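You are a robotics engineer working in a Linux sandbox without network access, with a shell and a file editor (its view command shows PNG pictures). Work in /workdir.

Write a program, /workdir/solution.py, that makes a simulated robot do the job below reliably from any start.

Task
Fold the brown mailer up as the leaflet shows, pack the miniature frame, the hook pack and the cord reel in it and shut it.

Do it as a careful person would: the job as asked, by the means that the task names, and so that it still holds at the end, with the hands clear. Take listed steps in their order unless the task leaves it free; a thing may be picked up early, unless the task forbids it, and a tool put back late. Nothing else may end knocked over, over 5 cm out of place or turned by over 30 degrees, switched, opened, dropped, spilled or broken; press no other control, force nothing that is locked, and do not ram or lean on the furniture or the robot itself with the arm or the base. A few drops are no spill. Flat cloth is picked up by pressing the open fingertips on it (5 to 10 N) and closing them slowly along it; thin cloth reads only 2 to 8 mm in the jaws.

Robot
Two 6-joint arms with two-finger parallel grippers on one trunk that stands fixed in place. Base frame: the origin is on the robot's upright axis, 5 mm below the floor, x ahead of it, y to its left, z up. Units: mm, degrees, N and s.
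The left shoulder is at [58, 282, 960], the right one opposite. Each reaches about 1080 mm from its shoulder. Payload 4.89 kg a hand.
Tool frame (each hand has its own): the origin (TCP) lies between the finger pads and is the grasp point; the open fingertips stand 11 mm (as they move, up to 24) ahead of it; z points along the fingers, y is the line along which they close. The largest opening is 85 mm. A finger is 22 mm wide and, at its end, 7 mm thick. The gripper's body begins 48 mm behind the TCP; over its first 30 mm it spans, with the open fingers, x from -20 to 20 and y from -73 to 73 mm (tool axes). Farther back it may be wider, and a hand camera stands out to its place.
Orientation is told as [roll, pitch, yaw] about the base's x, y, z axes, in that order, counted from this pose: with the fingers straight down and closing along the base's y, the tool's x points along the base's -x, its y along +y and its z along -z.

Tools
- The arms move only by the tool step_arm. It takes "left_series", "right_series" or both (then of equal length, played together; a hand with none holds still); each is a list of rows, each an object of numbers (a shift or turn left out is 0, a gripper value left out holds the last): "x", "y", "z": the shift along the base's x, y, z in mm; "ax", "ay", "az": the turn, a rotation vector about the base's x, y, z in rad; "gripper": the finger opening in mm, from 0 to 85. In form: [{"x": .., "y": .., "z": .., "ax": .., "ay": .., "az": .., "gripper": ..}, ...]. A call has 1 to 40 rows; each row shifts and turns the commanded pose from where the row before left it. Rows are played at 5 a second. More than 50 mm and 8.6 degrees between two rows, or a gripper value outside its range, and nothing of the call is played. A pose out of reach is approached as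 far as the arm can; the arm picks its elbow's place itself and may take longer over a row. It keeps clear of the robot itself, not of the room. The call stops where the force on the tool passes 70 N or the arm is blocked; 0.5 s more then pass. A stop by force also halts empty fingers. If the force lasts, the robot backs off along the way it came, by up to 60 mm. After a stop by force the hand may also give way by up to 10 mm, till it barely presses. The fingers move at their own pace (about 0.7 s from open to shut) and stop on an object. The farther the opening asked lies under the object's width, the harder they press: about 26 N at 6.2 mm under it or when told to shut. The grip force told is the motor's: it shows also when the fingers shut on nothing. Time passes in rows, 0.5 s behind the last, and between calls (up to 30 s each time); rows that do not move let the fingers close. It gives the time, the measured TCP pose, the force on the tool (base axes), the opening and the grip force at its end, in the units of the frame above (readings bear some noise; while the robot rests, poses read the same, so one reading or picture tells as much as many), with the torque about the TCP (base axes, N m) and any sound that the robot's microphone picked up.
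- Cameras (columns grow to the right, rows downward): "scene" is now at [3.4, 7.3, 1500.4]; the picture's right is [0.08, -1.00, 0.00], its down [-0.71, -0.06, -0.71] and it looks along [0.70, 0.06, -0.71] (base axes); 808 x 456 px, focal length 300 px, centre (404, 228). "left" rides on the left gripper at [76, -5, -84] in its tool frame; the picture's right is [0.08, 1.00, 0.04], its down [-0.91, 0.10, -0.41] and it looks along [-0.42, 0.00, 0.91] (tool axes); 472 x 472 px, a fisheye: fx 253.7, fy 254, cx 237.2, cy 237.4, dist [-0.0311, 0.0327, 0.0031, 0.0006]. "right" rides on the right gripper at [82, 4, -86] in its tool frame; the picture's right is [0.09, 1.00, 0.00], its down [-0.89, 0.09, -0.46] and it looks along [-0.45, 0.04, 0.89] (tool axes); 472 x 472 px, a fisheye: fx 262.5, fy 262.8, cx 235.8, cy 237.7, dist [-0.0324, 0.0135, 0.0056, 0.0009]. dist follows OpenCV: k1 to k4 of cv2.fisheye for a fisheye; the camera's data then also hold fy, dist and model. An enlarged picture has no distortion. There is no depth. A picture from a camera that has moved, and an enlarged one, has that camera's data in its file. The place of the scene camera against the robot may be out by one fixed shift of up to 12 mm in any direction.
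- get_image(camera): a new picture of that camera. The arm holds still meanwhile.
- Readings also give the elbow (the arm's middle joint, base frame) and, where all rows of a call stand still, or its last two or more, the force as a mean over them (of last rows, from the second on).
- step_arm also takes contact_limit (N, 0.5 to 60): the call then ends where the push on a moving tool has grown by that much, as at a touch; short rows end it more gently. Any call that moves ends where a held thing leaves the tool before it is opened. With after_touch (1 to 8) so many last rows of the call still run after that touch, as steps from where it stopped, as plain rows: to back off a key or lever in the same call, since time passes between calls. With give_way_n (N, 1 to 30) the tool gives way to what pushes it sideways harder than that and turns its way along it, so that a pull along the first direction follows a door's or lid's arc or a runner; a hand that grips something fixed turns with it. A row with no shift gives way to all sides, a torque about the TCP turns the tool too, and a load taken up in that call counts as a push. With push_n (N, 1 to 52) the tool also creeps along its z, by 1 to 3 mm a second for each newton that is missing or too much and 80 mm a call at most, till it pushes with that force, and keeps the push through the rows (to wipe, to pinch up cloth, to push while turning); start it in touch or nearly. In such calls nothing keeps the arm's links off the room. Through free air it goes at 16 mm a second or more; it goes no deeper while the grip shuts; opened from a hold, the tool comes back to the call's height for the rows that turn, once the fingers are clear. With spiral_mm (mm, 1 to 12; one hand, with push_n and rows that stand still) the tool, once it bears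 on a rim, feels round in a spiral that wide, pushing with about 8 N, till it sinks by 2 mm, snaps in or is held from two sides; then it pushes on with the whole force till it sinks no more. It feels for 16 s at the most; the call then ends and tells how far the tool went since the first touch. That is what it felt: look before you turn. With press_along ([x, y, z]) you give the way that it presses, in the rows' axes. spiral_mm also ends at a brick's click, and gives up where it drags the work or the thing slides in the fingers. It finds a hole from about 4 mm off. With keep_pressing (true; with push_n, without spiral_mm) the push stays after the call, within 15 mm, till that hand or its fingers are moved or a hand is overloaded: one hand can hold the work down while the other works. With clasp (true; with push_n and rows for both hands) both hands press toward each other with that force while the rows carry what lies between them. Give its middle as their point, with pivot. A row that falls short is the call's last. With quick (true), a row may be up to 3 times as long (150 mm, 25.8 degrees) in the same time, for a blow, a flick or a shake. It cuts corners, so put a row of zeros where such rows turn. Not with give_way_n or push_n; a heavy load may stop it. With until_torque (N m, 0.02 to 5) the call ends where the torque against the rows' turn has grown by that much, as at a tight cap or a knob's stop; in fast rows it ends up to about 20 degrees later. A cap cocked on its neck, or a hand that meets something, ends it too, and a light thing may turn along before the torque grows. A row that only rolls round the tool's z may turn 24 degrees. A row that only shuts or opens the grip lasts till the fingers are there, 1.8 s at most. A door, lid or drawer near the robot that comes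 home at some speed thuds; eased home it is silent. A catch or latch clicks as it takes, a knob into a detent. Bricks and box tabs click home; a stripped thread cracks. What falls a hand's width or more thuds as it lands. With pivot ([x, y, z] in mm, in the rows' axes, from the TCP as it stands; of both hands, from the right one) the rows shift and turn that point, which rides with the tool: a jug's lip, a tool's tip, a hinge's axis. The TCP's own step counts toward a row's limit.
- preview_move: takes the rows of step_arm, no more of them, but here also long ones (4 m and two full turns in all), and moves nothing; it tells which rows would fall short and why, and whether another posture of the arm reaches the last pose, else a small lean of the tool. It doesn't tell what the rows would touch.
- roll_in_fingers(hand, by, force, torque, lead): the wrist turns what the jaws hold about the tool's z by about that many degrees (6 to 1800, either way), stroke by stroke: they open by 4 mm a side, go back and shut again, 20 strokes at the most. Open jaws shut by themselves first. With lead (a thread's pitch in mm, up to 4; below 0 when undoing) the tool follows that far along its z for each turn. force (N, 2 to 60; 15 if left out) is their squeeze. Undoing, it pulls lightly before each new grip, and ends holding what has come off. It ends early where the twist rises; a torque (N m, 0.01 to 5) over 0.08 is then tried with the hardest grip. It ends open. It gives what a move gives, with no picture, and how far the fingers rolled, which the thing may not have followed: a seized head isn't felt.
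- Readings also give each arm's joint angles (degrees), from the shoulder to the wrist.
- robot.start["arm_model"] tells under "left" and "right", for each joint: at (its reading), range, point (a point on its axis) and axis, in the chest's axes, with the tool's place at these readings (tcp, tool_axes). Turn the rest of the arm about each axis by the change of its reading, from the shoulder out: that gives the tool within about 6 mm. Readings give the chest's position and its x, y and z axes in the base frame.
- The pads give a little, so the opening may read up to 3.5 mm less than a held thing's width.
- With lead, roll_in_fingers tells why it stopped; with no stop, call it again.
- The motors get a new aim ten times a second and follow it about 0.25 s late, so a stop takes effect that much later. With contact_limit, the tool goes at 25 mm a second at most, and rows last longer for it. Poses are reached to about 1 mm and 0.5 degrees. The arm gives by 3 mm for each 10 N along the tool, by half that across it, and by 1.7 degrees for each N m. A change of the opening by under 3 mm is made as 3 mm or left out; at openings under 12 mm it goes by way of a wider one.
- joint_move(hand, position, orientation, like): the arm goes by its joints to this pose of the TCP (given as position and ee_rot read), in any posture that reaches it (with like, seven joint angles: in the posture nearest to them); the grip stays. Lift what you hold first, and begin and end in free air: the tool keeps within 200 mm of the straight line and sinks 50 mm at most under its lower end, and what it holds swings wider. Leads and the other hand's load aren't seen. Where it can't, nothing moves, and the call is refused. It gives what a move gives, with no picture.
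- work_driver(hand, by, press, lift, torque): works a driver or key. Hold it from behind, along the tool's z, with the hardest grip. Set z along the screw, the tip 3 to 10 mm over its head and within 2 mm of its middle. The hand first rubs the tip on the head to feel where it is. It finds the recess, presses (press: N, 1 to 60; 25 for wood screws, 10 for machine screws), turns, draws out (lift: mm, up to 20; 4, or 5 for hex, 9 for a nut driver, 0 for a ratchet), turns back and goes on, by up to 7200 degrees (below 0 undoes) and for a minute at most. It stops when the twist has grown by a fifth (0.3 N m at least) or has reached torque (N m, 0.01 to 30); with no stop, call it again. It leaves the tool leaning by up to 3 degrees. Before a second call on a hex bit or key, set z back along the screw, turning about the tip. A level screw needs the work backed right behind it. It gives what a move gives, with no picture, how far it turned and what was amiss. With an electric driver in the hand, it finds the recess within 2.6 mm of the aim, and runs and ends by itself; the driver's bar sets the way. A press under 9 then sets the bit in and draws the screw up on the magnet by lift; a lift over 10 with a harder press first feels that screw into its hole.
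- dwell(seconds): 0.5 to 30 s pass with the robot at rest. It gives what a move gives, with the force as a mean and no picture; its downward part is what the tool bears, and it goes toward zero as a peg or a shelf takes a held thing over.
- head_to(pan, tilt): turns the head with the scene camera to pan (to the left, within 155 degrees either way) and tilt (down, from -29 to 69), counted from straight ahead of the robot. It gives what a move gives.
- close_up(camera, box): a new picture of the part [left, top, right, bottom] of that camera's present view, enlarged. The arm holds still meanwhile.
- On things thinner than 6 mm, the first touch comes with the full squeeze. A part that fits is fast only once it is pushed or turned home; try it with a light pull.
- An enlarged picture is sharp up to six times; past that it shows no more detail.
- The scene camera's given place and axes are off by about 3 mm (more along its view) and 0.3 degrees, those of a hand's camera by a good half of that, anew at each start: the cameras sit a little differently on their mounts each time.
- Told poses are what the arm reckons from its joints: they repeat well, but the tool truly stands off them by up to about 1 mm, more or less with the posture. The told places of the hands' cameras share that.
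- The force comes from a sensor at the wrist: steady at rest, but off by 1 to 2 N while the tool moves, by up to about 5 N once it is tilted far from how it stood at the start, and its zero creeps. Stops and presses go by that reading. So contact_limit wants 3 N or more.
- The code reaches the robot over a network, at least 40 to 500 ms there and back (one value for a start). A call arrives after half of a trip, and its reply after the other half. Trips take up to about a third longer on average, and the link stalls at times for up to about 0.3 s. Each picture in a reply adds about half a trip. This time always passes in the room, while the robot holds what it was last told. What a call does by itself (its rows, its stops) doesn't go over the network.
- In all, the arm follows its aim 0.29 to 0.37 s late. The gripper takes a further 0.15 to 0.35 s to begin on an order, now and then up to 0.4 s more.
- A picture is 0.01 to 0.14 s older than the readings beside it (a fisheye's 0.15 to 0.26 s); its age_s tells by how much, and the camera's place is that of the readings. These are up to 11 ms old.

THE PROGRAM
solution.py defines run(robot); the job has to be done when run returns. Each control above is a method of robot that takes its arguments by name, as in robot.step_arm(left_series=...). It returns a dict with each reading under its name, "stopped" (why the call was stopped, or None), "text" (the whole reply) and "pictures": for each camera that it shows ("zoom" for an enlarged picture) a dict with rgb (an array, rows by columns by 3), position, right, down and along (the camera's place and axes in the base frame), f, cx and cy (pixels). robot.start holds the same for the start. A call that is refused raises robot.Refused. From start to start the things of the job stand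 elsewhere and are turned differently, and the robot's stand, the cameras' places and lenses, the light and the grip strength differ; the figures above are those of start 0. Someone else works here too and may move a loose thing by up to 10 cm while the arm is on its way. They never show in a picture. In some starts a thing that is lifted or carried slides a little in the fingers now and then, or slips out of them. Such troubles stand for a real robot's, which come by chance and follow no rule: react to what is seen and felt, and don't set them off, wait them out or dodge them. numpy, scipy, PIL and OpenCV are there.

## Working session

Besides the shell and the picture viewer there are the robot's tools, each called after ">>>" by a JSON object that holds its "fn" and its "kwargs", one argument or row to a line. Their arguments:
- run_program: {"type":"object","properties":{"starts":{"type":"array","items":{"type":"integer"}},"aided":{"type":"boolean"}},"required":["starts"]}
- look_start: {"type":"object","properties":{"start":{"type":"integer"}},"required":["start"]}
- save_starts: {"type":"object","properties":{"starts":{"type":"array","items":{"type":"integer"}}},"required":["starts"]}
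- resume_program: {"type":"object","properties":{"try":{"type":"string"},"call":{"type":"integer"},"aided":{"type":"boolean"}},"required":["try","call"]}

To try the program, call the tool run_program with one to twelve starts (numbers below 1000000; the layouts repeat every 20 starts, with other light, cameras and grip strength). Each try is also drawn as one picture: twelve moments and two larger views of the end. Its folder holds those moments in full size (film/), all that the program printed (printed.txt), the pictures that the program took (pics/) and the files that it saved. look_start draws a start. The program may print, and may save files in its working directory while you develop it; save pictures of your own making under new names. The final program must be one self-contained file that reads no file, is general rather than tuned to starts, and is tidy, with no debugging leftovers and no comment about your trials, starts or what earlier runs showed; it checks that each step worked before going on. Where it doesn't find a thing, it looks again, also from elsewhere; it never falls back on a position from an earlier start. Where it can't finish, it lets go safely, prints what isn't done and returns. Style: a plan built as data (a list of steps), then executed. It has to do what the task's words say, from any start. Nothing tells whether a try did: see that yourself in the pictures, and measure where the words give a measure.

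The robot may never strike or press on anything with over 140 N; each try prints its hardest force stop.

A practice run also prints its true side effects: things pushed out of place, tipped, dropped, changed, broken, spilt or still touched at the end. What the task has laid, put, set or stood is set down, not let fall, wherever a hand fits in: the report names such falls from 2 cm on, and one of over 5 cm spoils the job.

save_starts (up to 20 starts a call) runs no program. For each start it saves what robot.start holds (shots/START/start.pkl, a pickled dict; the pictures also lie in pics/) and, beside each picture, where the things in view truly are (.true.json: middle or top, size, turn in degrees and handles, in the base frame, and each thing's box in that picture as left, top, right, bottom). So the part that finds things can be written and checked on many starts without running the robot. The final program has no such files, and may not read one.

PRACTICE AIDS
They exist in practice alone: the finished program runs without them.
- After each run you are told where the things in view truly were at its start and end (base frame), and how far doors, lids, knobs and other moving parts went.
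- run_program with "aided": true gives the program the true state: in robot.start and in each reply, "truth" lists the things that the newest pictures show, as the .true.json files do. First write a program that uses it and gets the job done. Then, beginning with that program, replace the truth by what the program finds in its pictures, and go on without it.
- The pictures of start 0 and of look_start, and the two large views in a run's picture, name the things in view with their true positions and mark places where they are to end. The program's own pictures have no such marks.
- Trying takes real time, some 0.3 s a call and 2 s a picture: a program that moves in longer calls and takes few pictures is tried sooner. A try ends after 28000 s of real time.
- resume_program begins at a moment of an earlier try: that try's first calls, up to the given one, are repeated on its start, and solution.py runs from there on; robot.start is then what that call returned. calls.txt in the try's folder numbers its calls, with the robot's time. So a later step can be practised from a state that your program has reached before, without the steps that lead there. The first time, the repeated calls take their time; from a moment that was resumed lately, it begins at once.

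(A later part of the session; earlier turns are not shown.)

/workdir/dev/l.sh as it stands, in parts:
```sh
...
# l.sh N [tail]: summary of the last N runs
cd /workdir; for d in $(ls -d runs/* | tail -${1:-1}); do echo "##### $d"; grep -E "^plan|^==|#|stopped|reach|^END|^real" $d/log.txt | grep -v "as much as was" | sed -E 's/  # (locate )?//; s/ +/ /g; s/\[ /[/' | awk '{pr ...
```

>>> {"fn": "run_program", "kwargs": {
  "starts": [40,42,43,47,45,46,49,55],
  "aided": true
}}

```text
start 40: the program ran to its end; ended at 983 s after 518 calls; force stops 0; side effects: none; picture: runs/044_start40/film.png
truly, at the start (base frame, mm): brown mailer middle [646.0, -76.0, 747.0], turned -53.0 degrees; miniature frame middle [610.0, 229.0, 753.0], turned 172.0 degrees; brown mailer inside top [650.0, -74.0, 748.0], turned -53.0 degrees; hook pack middle [958.0, -2.0, 754.0], turned 97.0 degrees; cord reel middle [869.0, 109.0, 755.0], turned -75.0 degrees; brown mailer front wall middle [581.0, -126.0, 747.0], turned to 0.0 degrees (shut 90.0, open 0.0); brown mailer left front ear middle [515.0, -38.0, 747.0], turned to -0.0 degrees (shut 90.0, open 0.0); brown mailer right front ear middle [648.0, -213.0, 747.0], turned to -0.0 degrees (shut 90.0, open 0.0); mailer leaflet middle [866.0, 290.0, 878.0], turned -39.0 degrees; brown mailer left outer wall middle [577.0, 15.0, 747.0], turned to -0.0 degrees (shut 90.0, open 0.0); brown mailer right outer wall middle [716.0, -168.0, 747.0], turned to -0.0 degrees (shut 90.0, open 0.0); brown mailer left wall top middle [559.0, 39.0, 747.0], turned to 0.0 degrees (shut 90.0, open 0.0); brown mailer right wall top middle [734.0, -192.0, 747.0], turned to 0.0 degrees (shut 90.0, open 0.0); door lever middle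 [613.0, 671.0, 1026.0], turned to -0.0 degrees (shut 0.0, open 40.0); brown mailer left inner wall middle [541.0, 62.0, 747.0], turned to 0.0 degrees (shut 90.0, open 0.0); brown mailer back wall middle [713.0, -26.0, 747.0], turned to -0.0 degrees (shut 90.0, open 0.0)
truly, at the end (base frame, mm): brown mailer middle [556.0, -22.0, 747.0], turned -59.0 degrees; miniature frame middle [539.0, 15.0, 756.0], turned -153.0 degrees; brown mailer inside top [559.0, -20.0, 748.0], turned -59.0 degrees; hook pack middle [591.0, -32.0, 757.0], turned 31.0 degrees; cord reel middle [546.0, -55.0, 758.0], turned -44.0 degrees; brown mailer left wall top middle [512.0, 51.0, 799.0], turned to 92.5 degrees (shut 90.0, open 0.0); brown mailer right wall top middle [600.0, -95.0, 799.0], turned to 93.7 degrees (shut 90.0, open 0.0); brown mailer left front ear middle [485.0, 35.0, 772.0], turned to 89.5 degrees (shut 90.0, open 0.0); brown mailer left outer wall middle [511.0, 54.0, 773.0], turned to 89.5 degrees (shut 90.0, open 0.0); brown mailer left lid wing middle [518.0, 43.0, 779.0], turned to 94.9 degrees (shut 90.0, open 0.0); brown mailer right front ear middle [572.0, -111.0, 772.0], turned to 89.5 degrees (shut 90.0, open 0.0); brown mailer right outer wall middle [602.0, -98.0, 773.0], turned to 89.5 degrees (shut 90.0, open 0.0); brown mailer left inner wall middle [514.0, 48.0, 773.0], turned to 86.7 degrees (shut 90.0, open 0.0); brown mailer right lid wing middle [594.0, -85.0, 779.0], turned to 100.6 degrees (shut 90.0, open 0.0); brown mailer right inner wall middle [598.0, -92.0, 773.0], turned to 85.5 degrees (shut 90.0, open 0.0); brown mailer left back ear middle [539.0, 67.0, 771.0], turned to 89.5 degrees (shut 90.0, open 0.0)
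truly, parts that move: brown mailer front wall turns from 90 (shut) to 0 (open) degrees: 0 at the start, 0 to 137.1 on the way, 89.4 at the end; brown mailer left front ear turns from 90 (shut) to 0 (open) degrees: -0 at the start, -5.1 to 162.8 on the way, 89.5 at the end; brown mailer right front ear turns from 90 (shut) to 0 (open) degrees: -0 at the start, -5.1 to 163.8 on the way, 89.5 at the end; brown mailer left outer wall turns from 90 (shut) to 0 (open) degrees: -0 at the start, -0 to 90.5 on the way, 89.5 at the end; brown mailer right outer wall turns from 90 (shut) to 0 (open) degrees: -0 at the start, -0 to 90.5 on the way, 89.5 at the end; brown mailer left wall top turns from 90 (shut) to 0 (open) degrees: 0 at the start, 0 to 98.8 on the way, 92.5 at the end; brown mailer right wall top turns from 90 (shut) to 0 (open) degrees: 0 at the start, 0 to 98.5 on the way, 93.7 at the end; door lever turns from 0 (shut) to 40 (open) degrees: -0 at the start, -0 to -0 on the way, -0 at the end
Trying to slide the mailer to the table's edge: the mailer is not where it should be
Trying to shut the lid: the pictures do not show the fold
Trying to shut the lid: the pictures do not show the fold
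Trying to shut the lid: the pictures do not show the fold
The mailer is not finished. Not done: shut the lid, leave the box shut.

start 42: the program ran to its end; ended at 969 s after 463 calls; force stops 0; side effects: none; picture: runs/044_start42/film.png
truly, at the start (base frame, mm): brown mailer middle [530.0, 49.0, 751.0], turned -65.0 degrees; miniature frame middle [613.0, 271.0, 757.0], turned -90.0 degrees; brown mailer inside top [534.0, 51.0, 752.0], turned -65.0 degrees; hook pack middle [934.0, -1.0, 758.0], turned -151.0 degrees; cord reel middle [673.0, -167.0, 758.0], turned 129.0 degrees; brown mailer left back ear middle [557.0, 183.0, 751.0], turned to 0.0 degrees (shut 90.0, open 0.0); brown mailer left inner wall middle [456.0, 206.0, 751.0], turned to 0.0 degrees (shut 90.0, open 0.0); brown mailer left wall top middle [469.0, 180.0, 751.0], turned to 0.0 degrees (shut 90.0, open 0.0); brown mailer left lid wing middle [639.0, 206.0, 751.0], turned to 0.0 degrees (shut 90.0, open 0.0); brown mailer left outer wall middle [481.0, 153.0, 751.0], turned to -0.0 degrees (shut 90.0, open 0.0); brown mailer back wall middle [606.0, 84.0, 751.0], turned to -0.0 degrees (shut 90.0, open 0.0); brown mailer left front ear middle [410.0, 113.0, 751.0], turned to -0.0 degrees (shut 90.0, open 0.0); brown mailer lid middle [679.0, 119.0, 751.0], turned to -0.0 degrees (shut 90.0, open 0.0); brown mailer right inner wall middle [605.0, -109.0, 751.0], turned to 0.0 degrees (shut 90.0, open 0.0); brown mailer right wall top middle [592.0, -82.0, 751.0], turned to 0.0 degrees (shut 90.0, open 0.0); brown mailer tuck flap middle [749.0, 152.0, 751.0], turned to -0.0 degrees (shut 90.0, open 0.0)
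truly, at the end (base frame, mm): brown mailer middle [525.0, 36.0, 751.0], turned -80.0 degrees; miniature frame middle [521.0, 76.0, 760.0], turned 11.0 degrees; brown mailer inside top [529.0, 37.0, 752.0], turned -80.0 degrees; hook pack middle [550.0, 11.0, 761.0], turned -168.0 degrees; cord reel middle [505.0, 7.0, 761.0], turned 92.0 degrees; door lever middle [626.0, 685.0, 1030.0], turned to -0.0 degrees (shut 0.0, open 40.0); brown mailer left wall top middle [510.0, 120.0, 804.0], turned to 93.5 degrees (shut 90.0, open 0.0); brown mailer left outer wall middle [510.0, 123.0, 778.0], turned to 89.5 degrees (shut 90.0, open 0.0); brown mailer left lid wing middle [512.0, 109.0, 785.0], turned to 99.0 degrees (shut 90.0, open 0.0); brown mailer left inner wall middle [511.0, 116.0, 777.0], turned to 85.7 degrees (shut 90.0, open 0.0)
truly, parts that move: brown mailer left back ear turns from 90 (shut) to 0 (open) degrees: 0 at the start, -66.3 to 164.3 on the way, 89.5 at the end; brown mailer left inner wall turns from 90 (shut) to 0 (open) degrees: 0 at the start, 0 to 111.8 on the way, 85.7 at the end; brown mailer left wall top turns from 90 (shut) to 0 (open) degrees: 0 at the start, 0 to 99 on the way, 93.5 at the end; brown mailer left lid wing turns from 90 (shut) to 0 (open) degrees: 0 at the start, 0 to 168.2 on the way, 99 at the end; brown mailer left outer wall turns from 90 (shut) to 0 (open) degrees: -0 at the start, -0 to 90.7 on the way, 89.5 at the end; brown mailer back wall turns from 90 (shut) to 0 (open) degrees: -0 at the start, -0 to 157.1 on the way, 91 at the end; brown mailer left front ear turns from 90 (shut) to 0 (open) degrees: -0 at the start, -3.7 to 164.3 on the way, 89.5 at the end; brown mailer lid turns from 90 (shut) to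 0 (open) degrees: -0 at the start, -56.6 to 89.4 on the way, 89.4 at the end
Trying to pack the cord reel: stopped in row 6 (right hand): the held thing left the tool; the commanded pose is now the measured one

start 43: the program ran to its end; ended at 1071 s after 506 calls; force stops 2, the hardest at 70 N; side effects: none; picture: runs/044_start43/film.png
truly, at the start (base frame, mm): brown mailer middle [584.0, -111.0, 741.0], turned -58.0 degrees; miniature frame middle [672.0, 177.0, 748.0], turned -51.0 degrees; brown mailer inside top [587.0, -109.0, 742.0], turned -58.0 degrees; hook pack middle [856.0, -100.0, 748.0], turned -119.0 degrees; cord reel middle [808.0, -225.0, 749.0], turned 140.0 degrees; brown mailer right front ear middle [571.0, -247.0, 741.0], turned to -0.0 degrees (shut 90.0, open 0.0); brown mailer right inner wall middle [675.0, -259.0, 741.0], turned to 0.0 degrees (shut 90.0, open 0.0); brown mailer right wall top middle [659.0, -234.0, 741.0], turned to 0.0 degrees (shut 90.0, open 0.0); box frame door middle [878.0, -256.0, 921.0], turned to 105.0 degrees (shut 0.0, open 105.0); brown mailer left inner wall middle [492.0, 37.0, 741.0], turned to 0.0 degrees (shut 90.0, open 0.0); brown mailer left back ear middle [596.0, 25.0, 741.0], turned to 0.0 degrees (shut 90.0, open 0.0); brown mailer left wall top middle [508.0, 12.0, 741.0], turned to 0.0 degrees (shut 90.0, open 0.0); brown mailer right outer wall middle [644.0, -209.0, 741.0], turned to -0.0 degrees (shut 90.0, open 0.0); brown mailer left outer wall middle [523.0, -13.0, 741.0], turned to -0.0 degrees (shut 90.0, open 0.0); brown mailer left lid wing middle [674.0, 58.0, 741.0], turned to 0.0 degrees (shut 90.0, open 0.0); brown mailer left front ear middle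 [456.0, -61.0, 741.0], turned to -0.0 degrees (shut 90.0, open 0.0)
truly, at the end (base frame, mm): brown mailer middle [509.0, -66.0, 741.0], turned -71.0 degrees; miniature frame middle [502.0, -30.0, 751.0], turned 10.0 degrees; brown mailer inside top [513.0, -65.0, 742.0], turned -71.0 degrees; hook pack middle [543.0, -84.0, 751.0], turned -161.0 degrees; cord reel middle [493.0, -97.0, 752.0], turned 158.0 degrees; brown mailer right wall top middle [537.0, -147.0, 794.0], turned to 93.4 degrees (shut 90.0, open 0.0); door lever middle [749.0, 550.0, 1020.0], turned to -0.0 degrees (shut 0.0, open 40.0); brown mailer right front ear middle [506.0, -157.0, 766.0], turned to 89.5 degrees (shut 90.0, open 0.0); brown mailer right outer wall middle [538.0, -150.0, 768.0], turned to 89.5 degrees (shut 90.0, open 0.0); brown mailer right lid wing middle [533.0, -137.0, 774.0], turned to 96.7 degrees (shut 90.0, open 0.0); brown mailer right inner wall middle [535.0, -143.0, 767.0], turned to 85.9 degrees (shut 90.0, open 0.0); brown mailer tuck flap middle [458.0, -84.0, 769.0], turned to 89.5 degrees (shut 90.0, open 0.0); brown mailer front wall middle [455.0, -85.0, 767.0], turned to 89.6 degrees (shut 90.0, open 0.0); brown mailer right back ear middle [566.0, -136.0, 766.0], turned to 89.5 degrees (shut 90.0, open 0.0); door middle [568.0, 775.0, 998.0], turned to 0.0 degrees (shut 0.0, open 100.0)
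truly, parts that move: brown mailer right front ear turns from 90 (shut) to 0 (open) degrees: -0 at the start, -3.2 to 164.4 on the way, 89.5 at the end; brown mailer right inner wall turns from 90 (shut) to 0 (open) degrees: 0 at the start, 0 to 111.6 on the way, 85.9 at the end; brown mailer right wall top turns from 90 (shut) to 0 (open) degrees: 0 at the start, 0 to 99 on the way, 93.4 at the end; box frame door turns from 0 (shut) to 105 (open) degrees: 105 at the start, 105 to 105 on the way, 105 at the end; brown mailer left inner wall turns from 90 (shut) to 0 (open) degrees: 0 at the start, 0 to 112.5 on the way, 86.8 at the end; brown mailer left back ear turns from 90 (shut) to 0 (open) degrees: 0 at the start, -61 to 162.1 on the way, 89.5 at the end; brown mailer left wall top turns from 90 (shut) to 0 (open) degrees: 0 at the start, 0 to 98.3 on the way, 92.5 at the end; brown mailer right outer wall turns from 90 (shut) to 0 (open) degrees: -0 at the start, -0 to 90.7 on the way, 89.5 at the end
Trying to lift the back wall: stopped in row 2 (right hand): the force on the tool passed its limit at 70 N (the readings are from after the stop); the commanded pose is now the measured one
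Trying to pack the miniature frame: stopped in row 3 (left hand): the force on the tool passed its limit at 70 N (the readings are from after the stop); the commanded pose is now the measured one
Trying to shut the lid: the pictures do not show the fold

start 47: the program ran to its end; ended at 877 s after 460 calls; force stops 0; side effects: keepsake was pushed out of place; picture: runs/044_start47/film.png
truly, at the start (base frame, mm): brown mailer middle [496.0, -116.0, 736.0], turned -23.0 degrees; miniature frame middle [490.0, 167.0, 743.0], turned 166.0 degrees; brown mailer inside top [497.0, -112.0, 737.0], turned -23.0 degrees; hook pack middle [821.0, -62.0, 743.0], turned 78.0 degrees; cord reel middle [733.0, -113.0, 743.0], turned 136.0 degrees; left brass clasp middle [641.0, -380.0, 778.0], turned to 80.0 degrees (shut 0.0, open 80.0); brown mailer tuck flap middle [589.0, 108.0, 736.0], turned to -0.0 degrees (shut 90.0, open 0.0); mailer leaflet middle [795.0, 193.0, 867.0], turned -46.0 degrees; brown mailer left lid wing middle [471.0, 74.0, 736.0], turned to 0.0 degrees (shut 90.0, open 0.0); brown mailer lid middle [559.0, 36.0, 736.0], turned to -0.0 degrees (shut 90.0, open 0.0); right brass clasp middle [729.0, -471.0, 778.0], turned to 80.0 degrees (shut 0.0, open 80.0); brown mailer right front ear middle [565.0, -234.0, 736.0], turned to -0.0 degrees (shut 90.0, open 0.0); brown mailer right inner wall middle [656.0, -183.0, 736.0], turned to 0.0 degrees (shut 90.0, open 0.0); brown mailer right lid wing middle [648.0, 0.0, 736.0], turned to 0.0 degrees (shut 90.0, open 0.0); brown mailer right wall top middle [629.0, -172.0, 736.0], turned to 0.0 degrees (shut 90.0, open 0.0); brown mailer right outer wall middle [602.0, -160.0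, 736.0], turned to -0.0 degrees (shut 90.0, open 0.0)
truly, at the end (base frame, mm): brown mailer middle [525.0, -111.0, 736.0], turned -96.0 degrees; miniature frame middle [529.0, -70.0, 746.0], turned 176.0 degrees; brown mailer inside top [529.0, -111.0, 737.0], turned -96.0 degrees; hook pack middle [547.0, -140.0, 746.0], turned -4.0 degrees; brown mailer right wall top middle [517.0, -195.0, 788.0], turned to 92.4 degrees (shut 90.0, open 0.0); brown mailer right outer wall middle [516.0, -199.0, 762.0], turned to 89.5 degrees (shut 90.0, open 0.0); brown mailer right lid wing middle [517.0, -185.0, 769.0], turned to 97.8 degrees (shut 90.0, open 0.0); brown mailer right inner wall middle [517.0, -192.0, 762.0], turned to 86.8 degrees (shut 90.0, open 0.0); brown mailer lid middle [526.0, -111.0, 788.0], turned to 89.3 degrees (shut 90.0, open 0.0); brown mailer tuck flap middle [471.0, -105.0, 765.0], turned to 90.2 degrees (shut 90.0, open 0.0); brown mailer front wall middle [469.0, -105.0, 762.0], turned to 89.4 degrees (shut 90.0, open 0.0)
truly, parts that move: left brass clasp turns from 0 (shut) to 80 (open) degrees: 80 at the start, 80 to 80 on the way, 80 at the end; brown mailer tuck flap turns from 90 (shut) to 0 (open) degrees: -0 at the start, -16.1 to 110.7 on the way, 90.2 at the end; brown mailer left lid wing turns from 90 (shut) to 0 (open) degrees: 0 at the start, 0 to 172 on the way, 101.1 at the end; brown mailer lid turns from 90 (shut) to 0 (open) degrees: -0 at the start, -56.3 to 89.3 on the way, 89.3 at the end; right brass clasp turns from 0 (shut) to 80 (open) degrees: 80 at the start, 80 to 80 on the way, 80 at the end; brown mailer right front ear turns from 90 (shut) to 0 (open) degrees: -0 at the start, -5.5 to 165.1 on the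 way, 89.5 at the end; brown mailer right inner wall turns from 90 (shut) to 0 (open) degrees: 0 at the start, 0 to 112 on the way, 86.8 at the end; brown mailer right lid wing turns from 90 (shut) to 0 (open) degrees: 0 at the start, 0 to 166.6 on the way, 97.8 at the end
Trying to pack the miniature frame: the fingers met something on their way round the miniature frame

start 45: the program ran to its end; ended at 1055 s after 517 calls; force stops 0; side effects: none; picture: runs/044_start45/film.png
truly, at the start (base frame, mm): brown mailer middle [736.0, -110.0, 746.0], turned -36.0 degrees; miniature frame middle [672.0, 143.0, 753.0], turned 18.0 degrees; brown mailer inside top [738.0, -107.0, 747.0], turned -36.0 degrees; hook pack middle [779.0, 159.0, 752.0], turned -157.0 degrees; cord reel middle [980.0, -50.0, 753.0], turned 81.0 degrees; brown mailer front wall middle [687.0, -177.0, 746.0], turned to 0.0 degrees (shut 90.0, open 0.0); brown mailer left front ear middle [599.0, -112.0, 746.0], turned to -0.0 degrees (shut 90.0, open 0.0); brown mailer right front ear middle [777.0, -241.0, 746.0], turned to -0.0 degrees (shut 90.0, open 0.0); brown mailer left outer wall middle [643.0, -43.0, 746.0], turned to -0.0 degrees (shut 90.0, open 0.0); door lever middle [744.0, 589.0, 1025.0], turned to -0.0 degrees (shut 0.0, open 40.0); brown mailer right outer wall middle [829.0, -178.0, 746.0], turned to -0.0 degrees (shut 90.0, open 0.0); brown mailer left wall top middle [618.0, -25.0, 746.0], turned to 0.0 degrees (shut 90.0, open 0.0); brown mailer right wall top middle [853.0, -195.0, 746.0], turned to 0.0 degrees (shut 90.0, open 0.0); brown mailer left lid wing middle [755.0, 80.0, 746.0], turned to 0.0 degrees (shut 90.0, open 0.0); brown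 mailer left inner wall middle [595.0, -8.0, 746.0], turned to 0.0 degrees (shut 90.0, open 0.0); brown mailer right inner wall middle [877.0, -212.0, 746.0], turned to 0.0 degrees (shut 90.0, open 0.0)
truly, at the end (base frame, mm): brown mailer middle [586.0, -45.0, 746.0], turned -62.0 degrees; miniature frame middle [564.0, -13.0, 756.0], turned -149.0 degrees; brown mailer inside top [589.0, -43.0, 747.0], turned -62.0 degrees; hook pack middle [579.0, -83.0, 755.0], turned -152.0 degrees; cord reel middle [622.0, -55.0, 756.0], turned 64.0 degrees; brown mailer left wall top middle [546.0, 30.0, 798.0], turned to 92.5 degrees (shut 90.0, open 0.0); brown mailer right wall top middle [626.0, -120.0, 798.0], turned to 93.7 degrees (shut 90.0, open 0.0); brown mailer left front ear middle [518.0, 15.0, 771.0], turned to 89.5 degrees (shut 90.0, open 0.0); brown mailer left outer wall middle [545.0, 33.0, 772.0], turned to 89.5 degrees (shut 90.0, open 0.0); brown mailer left lid wing middle [551.0, 21.0, 778.0], turned to 96.1 degrees (shut 90.0, open 0.0); brown mailer left inner wall middle [548.0, 27.0, 772.0], turned to 86.7 degrees (shut 90.0, open 0.0); brown mailer right front ear middle [597.0, -135.0, 771.0], turned to 89.5 degrees (shut 90.0, open 0.0); brown mailer right outer wall middle [627.0, -123.0, 772.0], turned to 89.5 degrees (shut 90.0, open 0.0); brown mailer right lid wing middle [621.0, -111.0, 778.0], turned to 96.6 degrees (shut 90.0, open 0.0); brown mailer right inner wall middle [624.0, -117.0, 772.0], turned to 85.6 degrees (shut 90.0, open 0.0); brown mailer left back ear middle [574.0, 45.0, 770.0], turned to 89.5 degrees (shut 90.0, open 0.0)
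truly, parts that move: brown mailer front wall turns from 90 (shut) to 0 (open) degrees: 0 at the start, 0 to 135 on the way, 89.4 at the end; brown mailer left front ear turns from 90 (shut) to 0 (open) degrees: -0 at the start, -1.4 to 162.7 on the way, 89.5 at the end; brown mailer right front ear turns from 90 (shut) to 0 (open) degrees: -0 at the start, -1.4 to 166.7 on the way, 89.5 at the end; brown mailer left outer wall turns from 90 (shut) to 0 (open) degrees: -0 at the start, -0 to 90.6 on the way, 89.5 at the end; door lever turns from 0 (shut) to 40 (open) degrees: -0 at the start, -0 to -0 on the way, -0 at the end; brown mailer right outer wall turns from 90 (shut) to 0 (open) degrees: -0 at the start, -0 to 90.5 on the way, 89.5 at the end; brown mailer left wall top turns from 90 (shut) to 0 (open) degrees: 0 at the start, 0 to 98.8 on the way, 92.5 at the end; brown mailer right wall top turns from 90 (shut) to 0 (open) degrees: 0 at the start, 0 to 98.5 on the way, 93.7 at the end
Trying to shut the lid: the pictures do not show the fold
Trying to shut the lid: the pictures do not show the fold
Trying to shut the lid: the pictures do not show the fold
The mailer is not finished. Not done: shut the lid, leave the box shut.

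start 46: the program ran to its end; ended at 649 s after 333 calls; force stops 0; side effects: none; picture: runs/044_start46/film.png
truly, at the start (base frame, mm): brown mailer middle [463.0, -121.0, 734.0], turned -55.0 degrees; miniature frame middle [487.0, 110.0, 740.0], turned 78.0 degrees; brown mailer inside top [467.0, -119.0, 735.0], turned -55.0 degrees; hook pack middle [732.0, -161.0, 741.0], turned -100.0 degrees; cord reel middle [728.0, -239.0, 741.0], turned -58.0 degrees; brown mailer left lid wing middle [543.0, 53.0, 734.0], turned to 0.0 degrees (shut 90.0, open 0.0); brown mailer right inner wall middle [564.0, -263.0, 734.0], turned to 0.0 degrees (shut 90.0, open 0.0); brown mailer right wall top middle [547.0, -240.0, 734.0], turned to 0.0 degrees (shut 90.0, open 0.0); brown mailer right front ear middle [460.0, -258.0, 734.0], turned to -0.0 degrees (shut 90.0, open 0.0); brown mailer left back ear middle [467.0, 15.0, 734.0], turned to 0.0 degrees (shut 90.0, open 0.0); left brass clasp middle [732.0, -556.0, 776.0], turned to 80.0 degrees (shut 0.0, open 80.0); brown mailer right outer wall middle [530.0, -215.0, 734.0], turned to -0.0 degrees (shut 90.0, open 0.0); brown mailer lid middle [598.0, -26.0, 734.0], turned to -0.0 degrees (shut 90.0, open 0.0); brown mailer tuck flap middle [661.0, 19.0, 734.0], turned to -0.0 degrees (shut 90.0, open 0.0); mailer leaflet middle [811.0, 117.0, 865.0], turned -53.0 degrees; brown mailer back wall middle [531.0, -73.0, 734.0], turned to -0.0 degrees (shut 90.0, open 0.0)
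truly, at the end (base frame, mm): brown mailer middle [493.0, -162.0, 734.0], turned -72.0 degrees; miniature frame middle [487.0, -123.0, 743.0], turned 16.0 degrees; brown mailer inside top [497.0, -160.0, 735.0], turned -72.0 degrees; hook pack middle [718.0, -125.0, 741.0], turned -101.0 degrees; cord reel middle [728.0, -239.0, 741.0], turned -58.0 degrees; brown mailer right lid wing middle [598.0, -229.0, 839.0], turned to -0.0 degrees (shut 90.0, open 0.0); brown mailer right wall top middle [519.0, -243.0, 787.0], turned to 93.4 degrees (shut 90.0, open 0.0); brown mailer right outer wall middle [520.0, -246.0, 761.0], turned to 89.5 degrees (shut 90.0, open 0.0); brown mailer right inner wall middle [518.0, -239.0, 761.0], turned to 85.8 degrees (shut 90.0, open 0.0); brown mailer lid middle [568.0, -137.0, 838.0], turned to -22.6 degrees (shut 90.0, open 0.0); brown mailer tuck flap middle [598.0, -128.0, 908.0], turned to -3.4 degrees (shut 90.0, open 0.0); brown mailer front wall middle [439.0, -179.0, 760.0], turned to 89.8 degrees (shut 90.0, open 0.0); brown mailer back wall middle [547.0, -144.0, 761.0], turned to 89.4 degrees (shut 90.0, open 0.0); brown mailer left wall top middle [466.0, -81.0, 787.0], turned to 92.7 degrees (shut 90.0, open 0.0); brown mailer left inner wall middle [468.0, -84.0, 761.0], turned to 86.5 degrees (shut 90.0, open 0.0); brown mailer left lid wing middle [538.0, -46.0, 839.0], turned to 1.4 degrees (shut 90.0, open 0.0)
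truly, parts that move: brown mailer left lid wing turns from 90 (shut) to 0 (open) degrees: 0 at the start, 0 to 1.5 on the way, 1.4 at the end; brown mailer right inner wall turns from 90 (shut) to 0 (open) degrees: 0 at the start, 0 to 112.8 on the way, 85.8 at the end; brown mailer right wall top turns from 90 (shut) to 0 (open) degrees: 0 at the start, 0 to 98.9 on the way, 93.4 at the end; brown mailer right front ear turns from 90 (shut) to 0 (open) degrees: -0 at the start, -2.5 to 163.4 on the way, 89.5 at the end; brown mailer left back ear turns from 90 (shut) to 0 (open) degrees: 0 at the start, -69.5 to 162.2 on the way, 89.5 at the end; left brass clasp turns from 0 (shut) to 80 (open) degrees: 80 at the start, 80 to 80 on the way, 80 at the end; brown mailer right outer wall turns from 90 (shut) to 0 (open) degrees: -0 at the start, -0 to 90.6 on the way, 89.5 at the end; brown mailer lid turns from 90 (shut) to 0 (open) degrees: -0 at the start, -51.9 to 22.9 on the way, -22.6 at the end
Trying to pack the hook pack: stopped in row 7 (right hand): the held thing left the tool; the commanded pose is now the measured one
Trying to pack the hook pack: the hook pack is not where it was seen
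Trying to pack the hook pack: the hook pack is not where it was seen
The mailer is not finished. Not done: pack the hook pack, pack the cord reel, fold the right wing in, fold the left wing in, fold the tuck in, shut the lid, leave the box shut.

start 49: the program ran to its end; ended at 712 s after 377 calls; force stops 0; side effects: mailer on the floor; mini frame on the floor; picture: runs/044_start49/film.png
truly, at the start (base frame, mm): brown mailer middle [493.0, -158.0, 736.0], turned -40.0 degrees; miniature frame middle [549.0, 151.0, 743.0], turned 18.0 degrees; brown mailer inside top [496.0, -155.0, 738.0], turned -40.0 degrees; hook pack middle [757.0, -197.0, 744.0], turned -108.0 degrees; cord reel middle [875.0, -167.0, 744.0], turned -24.0 degrees; brown mailer left lid wing middle [526.0, 31.0, 736.0], turned to 0.0 degrees (shut 90.0, open 0.0); brown mailer tuck flap middle [649.0, 27.0, 736.0], turned to -0.0 degrees (shut 90.0, open 0.0); brown mailer lid middle [599.0, -32.0, 736.0], turned to -0.0 degrees (shut 90.0, open 0.0); mailer leaflet middle [807.0, 107.0, 868.0], turned -50.0 degrees; brown mailer right front ear middle [524.0, -291.0, 736.0], turned to -0.0 degrees (shut 90.0, open 0.0); brown mailer left back ear middle [462.0, -25.0, 736.0], turned to 0.0 degrees (shut 90.0, open 0.0); left brass clasp middle [689.0, -435.0, 775.0], turned to 80.0 degrees (shut 0.0, open 80.0); brown mailer back wall middle [547.0, -94.0, 736.0], turned to -0.0 degrees (shut 90.0, open 0.0); brown mailer front wall middle [440.0, -221.0, 736.0], turned to 0.0 degrees (shut 90.0, open 0.0); brown mailer right wall top middle [604.0, -251.0, 736.0], turned to 0.0 degrees (shut 90.0, open 0.0); brown mailer right outer wall middle [581.0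, -232.0, 736.0], turned to -0.0 degrees (shut 90.0, open 0.0)
truly, at the end (base frame, mm): brown mailer middle [430.0, -237.0, -4.0], turned -167.0 degrees; miniature frame middle [16.0, -619.0, 3.0], turned 64.0 degrees; brown mailer inside top [431.0, -241.0, -2.0], turned -167.0 degrees; cord reel middle [518.0, -178.0, 744.0], turned -27.0 degrees; mailer leaflet middle [807.0, 107.0, 868.0], turned -50.0 degrees; box frame door middle [974.0, -281.0, 910.0], turned to 105.0 degrees (shut 0.0, open 105.0); light switch rocker middle [870.0, 191.0, 1188.0], turned to 7.0 degrees (shut -7.0, open 7.0); door lever middle [636.0, 532.0, 1016.0], turned to -0.0 degrees (shut 0.0, open 40.0); box frame middle [847.0, -393.0, 760.0], turned -49.0 degrees
truly, parts that move: brown mailer left lid wing turns from 90 (shut) to 0 (open) degrees: 0 at the start, 0 to 1.5 on the way, 0.4 at the end; brown mailer tuck flap turns from 90 (shut) to 0 (open) degrees: -0 at the start, -19.9 to 4.7 on the way, -10.4 at the end; brown mailer lid turns from 90 (shut) to 0 (open) degrees: -0 at the start, -50.4 to 42.7 on the way, 2.5 at the end; brown mailer right front ear turns from 90 (shut) to 0 (open) degrees: -0 at the start, -3.7 to 164.3 on the way, 89.5 at the end; brown mailer left back ear turns from 90 (shut) to 0 (open) degrees: 0 at the start, -68.2 to 161.1 on the way, 89.5 at the end; left brass clasp turns from 0 (shut) to 80 (open) degrees: 80 at the start, 80 to 80 on the way, 80 at the end; brown mailer back wall turns from 90 (shut) to 0 (open) degrees: -0 at the start, -0 to 157.7 on the way, 91.2 at the end; brown mailer front wall turns from 90 (shut) to 0 (open) degrees: 0 at the start, 0 to 136.4 on the way, 89.5 at the end
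Trying to slide the mailer to the table's edge: the mailer is not where it should be
Trying to pack the miniature frame: the fingers met something on their way round the miniature frame
Trying to pack the cord reel: the cord reel is not seen in the box
Taking the right hand off: out of reach
Trying to pack the cord reel: out of reach
Taking the right hand off: out of reach
Trying to pack the cord reel: out of reach
Taking the right hand off: out of reach
The mailer is not finished. Not done: pack the cord reel, fold the right wing in, fold the left wing in, fold the tuck in, shut the lid, leave the box shut.

start 55: the program ran to its end; ended at 828 s after 426 calls; force stops 0; side effects: none; picture: runs/044_start55/film.png
truly, at the start (base frame, mm): brown mailer middle [623.0, -192.0, 742.0], turned -47.0 degrees; miniature frame middle [644.0, 143.0, 749.0], turned 45.0 degrees; brown mailer inside top [626.0, -189.0, 744.0], turned -47.0 degrees; hook pack middle [815.0, -276.0, 749.0], turned 38.0 degrees; cord reel middle [909.0, -132.0, 750.0], turned 105.0 degrees; brown mailer right front ear middle [639.0, -328.0, 742.0], turned to -0.0 degrees (shut 90.0, open 0.0); left brass clasp middle [779.0, -417.0, 779.0], turned to 80.0 degrees (shut 0.0, open 80.0); right brass clasp middle [798.0, -527.0, 779.0], turned to 80.0 degrees (shut 0.0, open 80.0); brown mailer right inner wall middle [742.0, -319.0, 742.0], turned to 0.0 degrees (shut 90.0, open 0.0); brown mailer right wall top middle [722.0, -297.0, 742.0], turned to 0.0 degrees (shut 90.0, open 0.0); brown mailer right outer wall middle [702.0, -276.0, 742.0], turned to -0.0 degrees (shut 90.0, open 0.0); brown mailer front wall middle [563.0, -249.0, 742.0], turned to 0.0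 degrees (shut 90.0, open 0.0); brown mailer left back ear middle [607.0, -56.0, 742.0], turned to 0.0 degrees (shut 90.0, open 0.0); brown mailer left lid wing middle [677.0, -8.0, 742.0], turned to 0.0 degrees (shut 90.0, open 0.0); brown mailer left inner wall middle [503.0, -65.0, 742.0], turned to 0.0 degrees (shut 90.0, open 0.0); brown mailer left wall top middle [523.0, -87.0, 742.0], turned to 0.0 degrees (shut 90.0, open 0.0)
truly, at the end (base frame, mm): brown mailer middle [544.0, -120.0, 742.0], turned -70.0 degrees; miniature frame middle [532.0, -81.0, 752.0], turned 23.0 degrees; brown mailer inside top [548.0, -118.0, 744.0], turned -70.0 degrees; hook pack middle [531.0, -152.0, 752.0], turned 20.0 degrees; cord reel middle [579.0, -133.0, 753.0], turned 80.0 degrees; door lever middle [710.0, 554.0, 1021.0], turned to -0.0 degrees (shut 0.0, open 40.0); brown mailer right wall top middle [574.0, -200.0, 795.0], turned to 93.5 degrees (shut 90.0, open 0.0); brown mailer right front ear middle [544.0, -211.0, 768.0], turned to 89.5 degrees (shut 90.0, open 0.0); brown mailer right lid wing middle [570.0, -190.0, 774.0], turned to 97.0 degrees (shut 90.0, open 0.0); brown mailer right outer wall middle [575.0, -203.0, 769.0], turned to 89.5 degrees (shut 90.0, open 0.0); brown mailer front wall middle [491.0, -140.0, 768.0], turned to 89.4 degrees (shut 90.0, open 0.0); brown mailer right inner wall middle [572.0, -196.0, 769.0], turned to 85.7 degrees (shut 90.0, open 0.0); brown mailer tuck flap middle [494.0, -138.0, 768.0], turned to 88.3 degrees (shut 90.0, open 0.0); door middle [520.0, 771.0, 1000.0], turned to 0.0 degrees (shut 0.0, open 100.0); brown mailer lid middle [545.0, -119.0, 793.0], turned to 91.2 degrees (shut 90.0, open 0.0); brown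 mailer right back ear middle [603.0, -189.0, 767.0], turned to 89.5 degrees (shut 90.0, open 0.0)
truly, parts that move: brown mailer right front ear turns from 90 (shut) to 0 (open) degrees: -0 at the start, -3.3 to 165.2 on the way, 89.5 at the end; left brass clasp turns from 0 (shut) to 80 (open) degrees: 80 at the start, 80 to 80 on the way, 80 at the end; right brass clasp turns from 0 (shut) to 80 (open) degrees: 80 at the start, 80 to 80 on the way, 80 at the end; brown mailer right inner wall turns from 90 (shut) to 0 (open) degrees: 0 at the start, 0 to 110.5 on the way, 85.7 at the end; brown mailer right wall top turns from 90 (shut) to 0 (open) degrees: 0 at the start, 0 to 99 on the way, 93.5 at the end; brown mailer right outer wall turns from 90 (shut) to 0 (open) degrees: -0 at the start, -0 to 90.6 on the way, 89.5 at the end; brown mailer front wall turns from 90 (shut) to 0 (open) degrees: 0 at the start, 0 to 136.2 on the way, 89.4 at the end; brown mailer left back ear turns from 90 (shut) to 0 (open) degrees: 0 at the start, -67.7 to 162 on the way, 89.5 at the end
```

```bash
cd /workdir; ls runs | tail -18 | tr '\n' ' '; for n in 49 46; do echo "#### $n"; grep -E "^plan|^==|#|stopped|reach|^END|^real" runs/044_start$n/log.txt | grep -v "as much as was" | sed -E 's/  # (locate )?//; s/ +/ /g; s/\[ /[/' | awk '{printf "%s%s", (/^(==|END|real|plan|\[)/?"\n":" | "), $0}' | cut -c1-330 | grep -vE "^== (fold the .* (ear|outer)|lock|square)"; done
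```

```text
041_start4 041_start7 042_start40 042_start42 042_start43 042_start44 042_start45 042_start47 042_start53 042_start54 044_start40 044_start42 044_start43 044_start45 044_start46 044_start47 044_start49 044_start55 #### 49

== survey the table and plan the work None call 0 t 0 | spot mini [-1. 3.] 0 | spot hook [3. -1.] -1 | spot cord [5. -1.] 24 | survey err [-0.3 0.4 -0. ] -0.0 
plan 11 ['(70, -20, (((172, 54), 0), ((172, 54), 12)))', 'r', 'l(360,)', 'r'] [([257.0, 129.0], -91)]
== slide the mailer to the table's edge None call 25 t 34 | err [-1.5 -0.8 -0. ] -0.1 back 1/-0 lid -0/-0 | err [-0.6 1.2 -0. ] 0.5 back 0/-0 lid -1/-0
plan 6 ['(60, 5, (((172, 54), 0), ((172, 54), 0)))', 'l', 'r(180,)', 'r'] [([252.0, 129.0], -91)]
== slide the mailer to the table's edge None call 41 t 66 | err [-1.2 -0.9 -0. ] 0.4 back 1/-0 lid -1/-0 | err [0. 0.8 -0. ] 0.3 back 1/-0 lid -1/-0
== lift the back wall left call 55 t 89 | err [0.4 0.6 -0. ] 0.2 back 0/-0 lid -0/-0 | err [0.8 0.5 -0. ] 0.3 back 0/-0 lid -0/-0 | err [0.2 0.2 -0. ] -0.4 back 54/53 lid 18/20 | ev 0.00
== set the back wall upright left call 96 t 165 | err [0.3 -0.3 -0. ] 0.6 back 86/88 lid -19/-21 | ev 0.00
== fold the front wall up right call 107 t 196 | err [-1.6 -0.9 -0. ] 0.6 back 86/88 lid -17/-21 | err [-1.3 -0.6 -0. ] 0.7 back 85/88 lid -16/-21 | err [-0.9 -0.6 -0. ] -0.3 back 85/88 lid -16/-21 | ev 0.11
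== pack the miniature frame None call 282 t 542 | grasp 0.1 left 180 8 -1.0 | err [0.7 -2.4 -0. ] 0.7 back 90/89 lid -24/-22 | spot mini [-0. 1.] 0 | size -2 -1
== pack the miniature frame None call 297 t 570 | err [0.2 -1.1 -0. ] 0.3 back 90/89 lid -24/-22 | spot mini None None | spot mini None None | spot mini [-1. 2.] 0 | grasp 0.0 left 180 8 -1.0 | err [0.6 -2.4 -0. ] 0.7 back 90/89 lid -25/-22 | spot mini [-0. 2.] 0 | size -3 -1 | err [0.5 -2.1 -0. ] 0.6 back 90/89 lid -24/-22 | sp
== pack the hook pack None call 327 t 613 | grasp 0.6 right 0 8 1 | err [-0.4 -2.3 -0. ] 0.4 back 90/89 lid -25/-22 | spot hook [-0. 1.] 0 | size 0 0 | err [-0.4 -2.5 -0. ] 0.3 back 90/89 lid -25/-22 | spot hook None None | spot hook [4. 3.] -1
== pack the cord reel None call 347 t 650 | grasp 1.7 right 180 22 -1 | shift 2.5 right (15, [-70.0, 0.0]) | err [-0.3 -2.4 -0. ] 0.1 back 90/89 lid -25/-22 | spot cord [1. 0.] 24 | size 1 0 | err [-422.7 -268.2 -0. ] 133.1 back 90/91 lid 35/2 | spot cord None None | spot cord None None
[369] retreat R(-435 -90 244|0 0 2|59) ['right hand out of reach, approached as far as the arm can: row 24 (row 24: joint 3 at its end (1 is at the shoulder); short by 6.0 mm and 1.0 degrees)']
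== pack the cord reel None call 369 t 698
[370] gather L(-110 -584 317|-1 -1 0|0) R(-437 -92 242|0 0 1|59) ['right hand out of reach, approached as far as the arm can: row 1 (row 1: joint 3 at its end (1 is at the shoulder); short by 8.0 mm and 1.0 degrees)']
[372] retreat R(-437 -91 251|0 0 1|73) ['right hand out of reach, approached as far as the arm can: row 1 (row 1: joint 3 at its end (1 is at the shoulder); short by 11.0 mm and 0.0 degrees)']
== pack the cord reel None call 372 t 702
[373] gather L(-132 -556 300|-1 0 0|0) R(-439 -92 245|0 0 1|73) ['right hand out of reach, approached as far as the arm can: row 1 (row 1: joint 3 at its end (1 is at the shoulder); short by 8.0 mm and 1.0 degrees)']
[377] retreat R(-439 -90 254|0 0 1|85) ['right hand out of reach, approached as far as the arm can: row 1 (row 1: joint 3 at its end (1 is at the shoulder); short by 11.0 mm and 0.0 degrees)']
real 1001
END {'F': 90, 'B': 91, 'lid': 2, 'tuck': -10, 'eLF': 90, 'eRF': 90, 'eLB': 90, 'eRB': 90, 'oL': 90, 'oR': 90, 'tL': 92, 'tR': 93, 'iL': 87, 'iR': 87, 'wL': 0, 'wR': 0} [([489.0, 279.0, -732.0], 180), ([125.0, -24.0, -731.0], 180), ([-99.0, -38.0, 9.0], 0)]
#### 46

== survey the table and plan the work None call 0 t 0 | spot mini [-1. 1.] 0 | spot hook [3. -1.] 0 | spot cord [2. -2.] 58 | survey err [1.1 0.7 -0. ] 0.2 
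plan 11 ['(40, -10, (((172, 54), 0), ((172, 54), 0)))', 'r', 'l(360,)', 'r'] [([269.0, 107.0], -72)]
== slide the mailer to the table's edge None call 25 t 35 | err [0.5 0.4 -0. ] 0.4 back 0/-0 lid 0/-0 | err [0.4 0.3 -0. ] -0.4 back -0/-0 lid 1/-0
== lift the back wall right call 39 t 58 | err [-0.1 0.2 -0. ] -0.5 back -0/-0 lid 1/-0 | err [-0.1 0.4 -0. ] -0.5 back 1/-0 lid -1/-0 | err [-0.4 0.3 -0. ] 0.5 back 56/55 lid 5/8 | ev 0.00
== set the back wall upright right call 74 t 129 | err [-0.3 0.6 -0. ] 0.1 back 137/146 lid -6/-36 | ev 0.00
== fold the front wall up left call 85 t 161 | err [0.9 0.1 -0. ] -0.1 back 88/89 lid -23/-23 | err [0.9 0.4 -0. ] -0.2 back 88/89 lid -23/-23 | err [0.6 -0.2 -0. ] -0.6 back 88/88 lid -24/-23 | ev 0.15
== pack the miniature frame None call 260 t 519 | grasp 0.0 left 180 8 -1.0 | err [0.9 -0.1 -0. ] 0.5 back 90/89 lid -24/-23 | spot mini [-1. -0.] 0 | size -3 -1 | err [0.8 0.1 -0. ] 0.3 back 90/89 lid -24/-23 | spot mini [6. -3.] 1 | spot mini [5. 3.] -1
== pack the hook pack None call 286 t 568 | grasp 0.3 right 180 8 -1 | err [-1.2 0.3 -0. ] -0.0 back 90/89 lid -24/-23 | spot hook [-1. -0.] 0 | size 1 0
[297] pack R(-22 220 46|0 0 0|26) pack(34 225 9 y-29 t0) ['stopped in row 7 (right hand): the held thing left the tool; the commanded pose is now the measured one']
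== pack the hook pack None call 299 t 597 | err [0.4 0.2 -0. ] 0.0 back 90/89 lid -24/-23 | spot hook None None | spot hook None None | spot hook [-109. -412.] 51 | grasp 0.4 right 0 22 1.0 | err [-0.7 0.2 -0. ] -0.2 back 90/89 lid -24/-23 | spot hook None None | spot hook None None
== pack the hook pack None call 316 t 623 | err [-0.1 0.2 -0. ] 0.1 back 90/89 lid -24/-23 | spot hook None None | spot hook None None | spot hook [-111. -409.] 51 | grasp 0.4 right 0 15 1.0 | err [-1.4 0.4 -0. ] -0.1 back 90/89 lid -24/-23 | spot hook None None | spot hook None None
real 962
END {'F': 90, 'B': 89, 'lid': -23, 'tuck': -3, 'eLF': 90, 'eRF': 90, 'eLB': 90, 'eRB': 90, 'oL': 90, 'oR': 90, 'tL': 93, 'tR': 93, 'iL': 86, 'iR': 86, 'wL': 1, 'wR': 0} [([-39.0, 6.0, 11.0], 0), ([34.0, 225.0, 9.0], 0), ([146.0, 200.0, 9.0], 0)]
```

```bash
cd /workdir && s() { awk -v a=$2 -v b=$3 'match($0,/^\[([0-9]+)\]/){n=substr($0,2,RLENGTH-2)+0} n>=a&&n<=b' runs/$1/log.txt | cut -c1-200; }; declare -f s > dev/s.sh; echo 's "$@"' >> dev/s.sh; s 044_start49 26 41; echo; s 044_start49 283 297; echo; s 044_start49 348 366; echo; s 044_start46 287 299
```

```text
[26] shove L(-172 70 101|0 0 0|0) R(172 69 103|0 0 0|0) 
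[27] shove L(-172 70 26|0 1 0|0) R(172 69 28|1 0 0|0) 
  # locate err [-1.5 -0.8 -0. ] -0.1 back 1/-0 lid -0/-0
[31] shove L(-173 69 5|0 0 0|0) R(171 67 8|0 0 0|0) 
[32] shove L(-173 69 1|0 0 0|0) R(171 67 3|0 0 0|0) 
[33] shove L(-152 50 1|-1 1 0|0) R(170 -69 3|0 0 -1|0) mailer(7 -6 1 y3 t0) 
[34] shove L(-150 58 1|-1 -1 0|0) R(173 -61 3|0 0 0|0) 
[35] shove L(-150 57 101|0 0 0|0) R(173 -61 103|0 0 -1|0) 
[36] shove L(-180 -49 176|-1 0 -1|0) R(129 -162 176|-1 0 0|0) 
  # locate err [-0.6  1.2 -0. ] 0.5 back 0/-0 lid -1/-0
[40] retreat R(114 -162 176|0 1 0|14) 
[41] retreat R(165 -37 174|0 0 1|14) 
plan 6 ['(60, 5, (((172, 54), 0), ((172, 54), 0)))', 'l', 'r(180,)', 'r'] [([252.0, 129.0], -91)]
== slide the mailer to the table's edge None call 41 t 66

[283] release L(-39 -59 5|1 0 3|3) mailer(-1 -2 1 y0 t0) 
[284] release L(-39 -59 7|0 0 0|40) 
[285] lift_off L(-39 -59 107|0 0 0|40) 
[286] release L(-166 -42 175|0 0 0|40) 
  # grasp 0.1 left 180 8 -1.0
[287] gather L(-166 -42 175|0 0 0|40) R(229 -110 335|0 0 0|0) 
  # locate err [ 0.7 -2.4 -0. ] 0.7 back 90/89 lid -24/-22
[291] approach L(-303 38 95|0 0 0|85) 
  # spot mini [-0.  1.] 0
  # size -2 -1
[294] take L(-304 47 37|0 0 1|67) frame(-235 30 8 y110 t0) 
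[295] take L(-305 50 18|-1 1 3|68) ["stopped in row 1 (left hand): the force on the tool changed by as much as was asked; the commanded pose now lies on the row's line, as far along as th"]
[296] retreat L(-304 49 18|0 0 2|82) frame(-232 31 8 y110 t0) 
[297] retreat L(-163 -45 175|0 -1 1|82) 
== pack the miniature frame None call 297 t 570

[348] gather L(-529 -122 335|0 0 0|0) R(164 -41 175|0 0 1|41) 
  # locate err [-0.3 -2.4 -0. ] 0.1 back 90/89 lid -25/-22
[352] approach R(9 354 91|0 -1 -1|85) 
  # spot cord [1. 0.] 24
  # size 1 0
[355] take R(8 372 38|0 -1 -1|57) 
[356] take R(7 384 8|0 0 -1|57) 
[357] take R(7 384 8|0 0 -1|38) 
[358] pack R(25 -11 77|0 -1 -1|38) B=91 lid=2 tuck=-10 mailer(84 -131 -13 y-12 t32) frame(60 -136 6 y70 t32) pack(110 -168 -30 y250 t32) reel(25 -13 78 y65 t0) ['the right forearm leant on something, 
[359] set_down R(25 27 36|0 -1 -1|38) mailer(86 -61 -739 y-76 t0) frame(475 -468 -732 y155 t180) pack(93 -187 -731 y151 t180) reel(25 26 37 y65 t0) ['heard: thud, thud, thud']
[360] set_down R(25 27 11|0 0 -1|38) reel(25 26 12 y65 t0) 
[361] set_down R(26 28 10|0 0 0|45) reel(26 26 9 y64 t0) 
[362] pack R(26 28 36|0 -1 -1|45) 
[363] pack R(25 -17 122|0 0 -1|45) 
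[364] pack R(164 -42 176|0 0 1|45) 
  # locate err [-422.7 -268.2   -0. ] 133.1 back 90/91 lid 35/2
  # spot cord None None
  # spot cord None None

[287] gather L(-550 61 338|1 0 0|0) R(166 -40 176|-1 0 1|0) 
  # locate err [-1.2  0.3 -0. ] -0.0 back 90/89 lid -24/-23
[291] approach R(64 235 95|0 -1 1|85) 
  # spot hook [-1. -0.] 0
  # size 1 0
[294] take R(70 227 38|0 0 1|53) 
[295] take R(74 226 6|0 0 1|53) 
[296] take R(73 226 6|0 0 0|34) 
[297] pack R(-22 220 46|0 0 0|26) pack(34 225 9 y-29 t0) ['stopped in row 7 (right hand): the held thing left the tool; the commanded pose is now the measured one']
[298] retreat R(-23 220 47|0 0 0|40) 
[299] retreat R(165 -39 176|-1 0 1|40) 
== pack the hook pack None call 299 t 597
```

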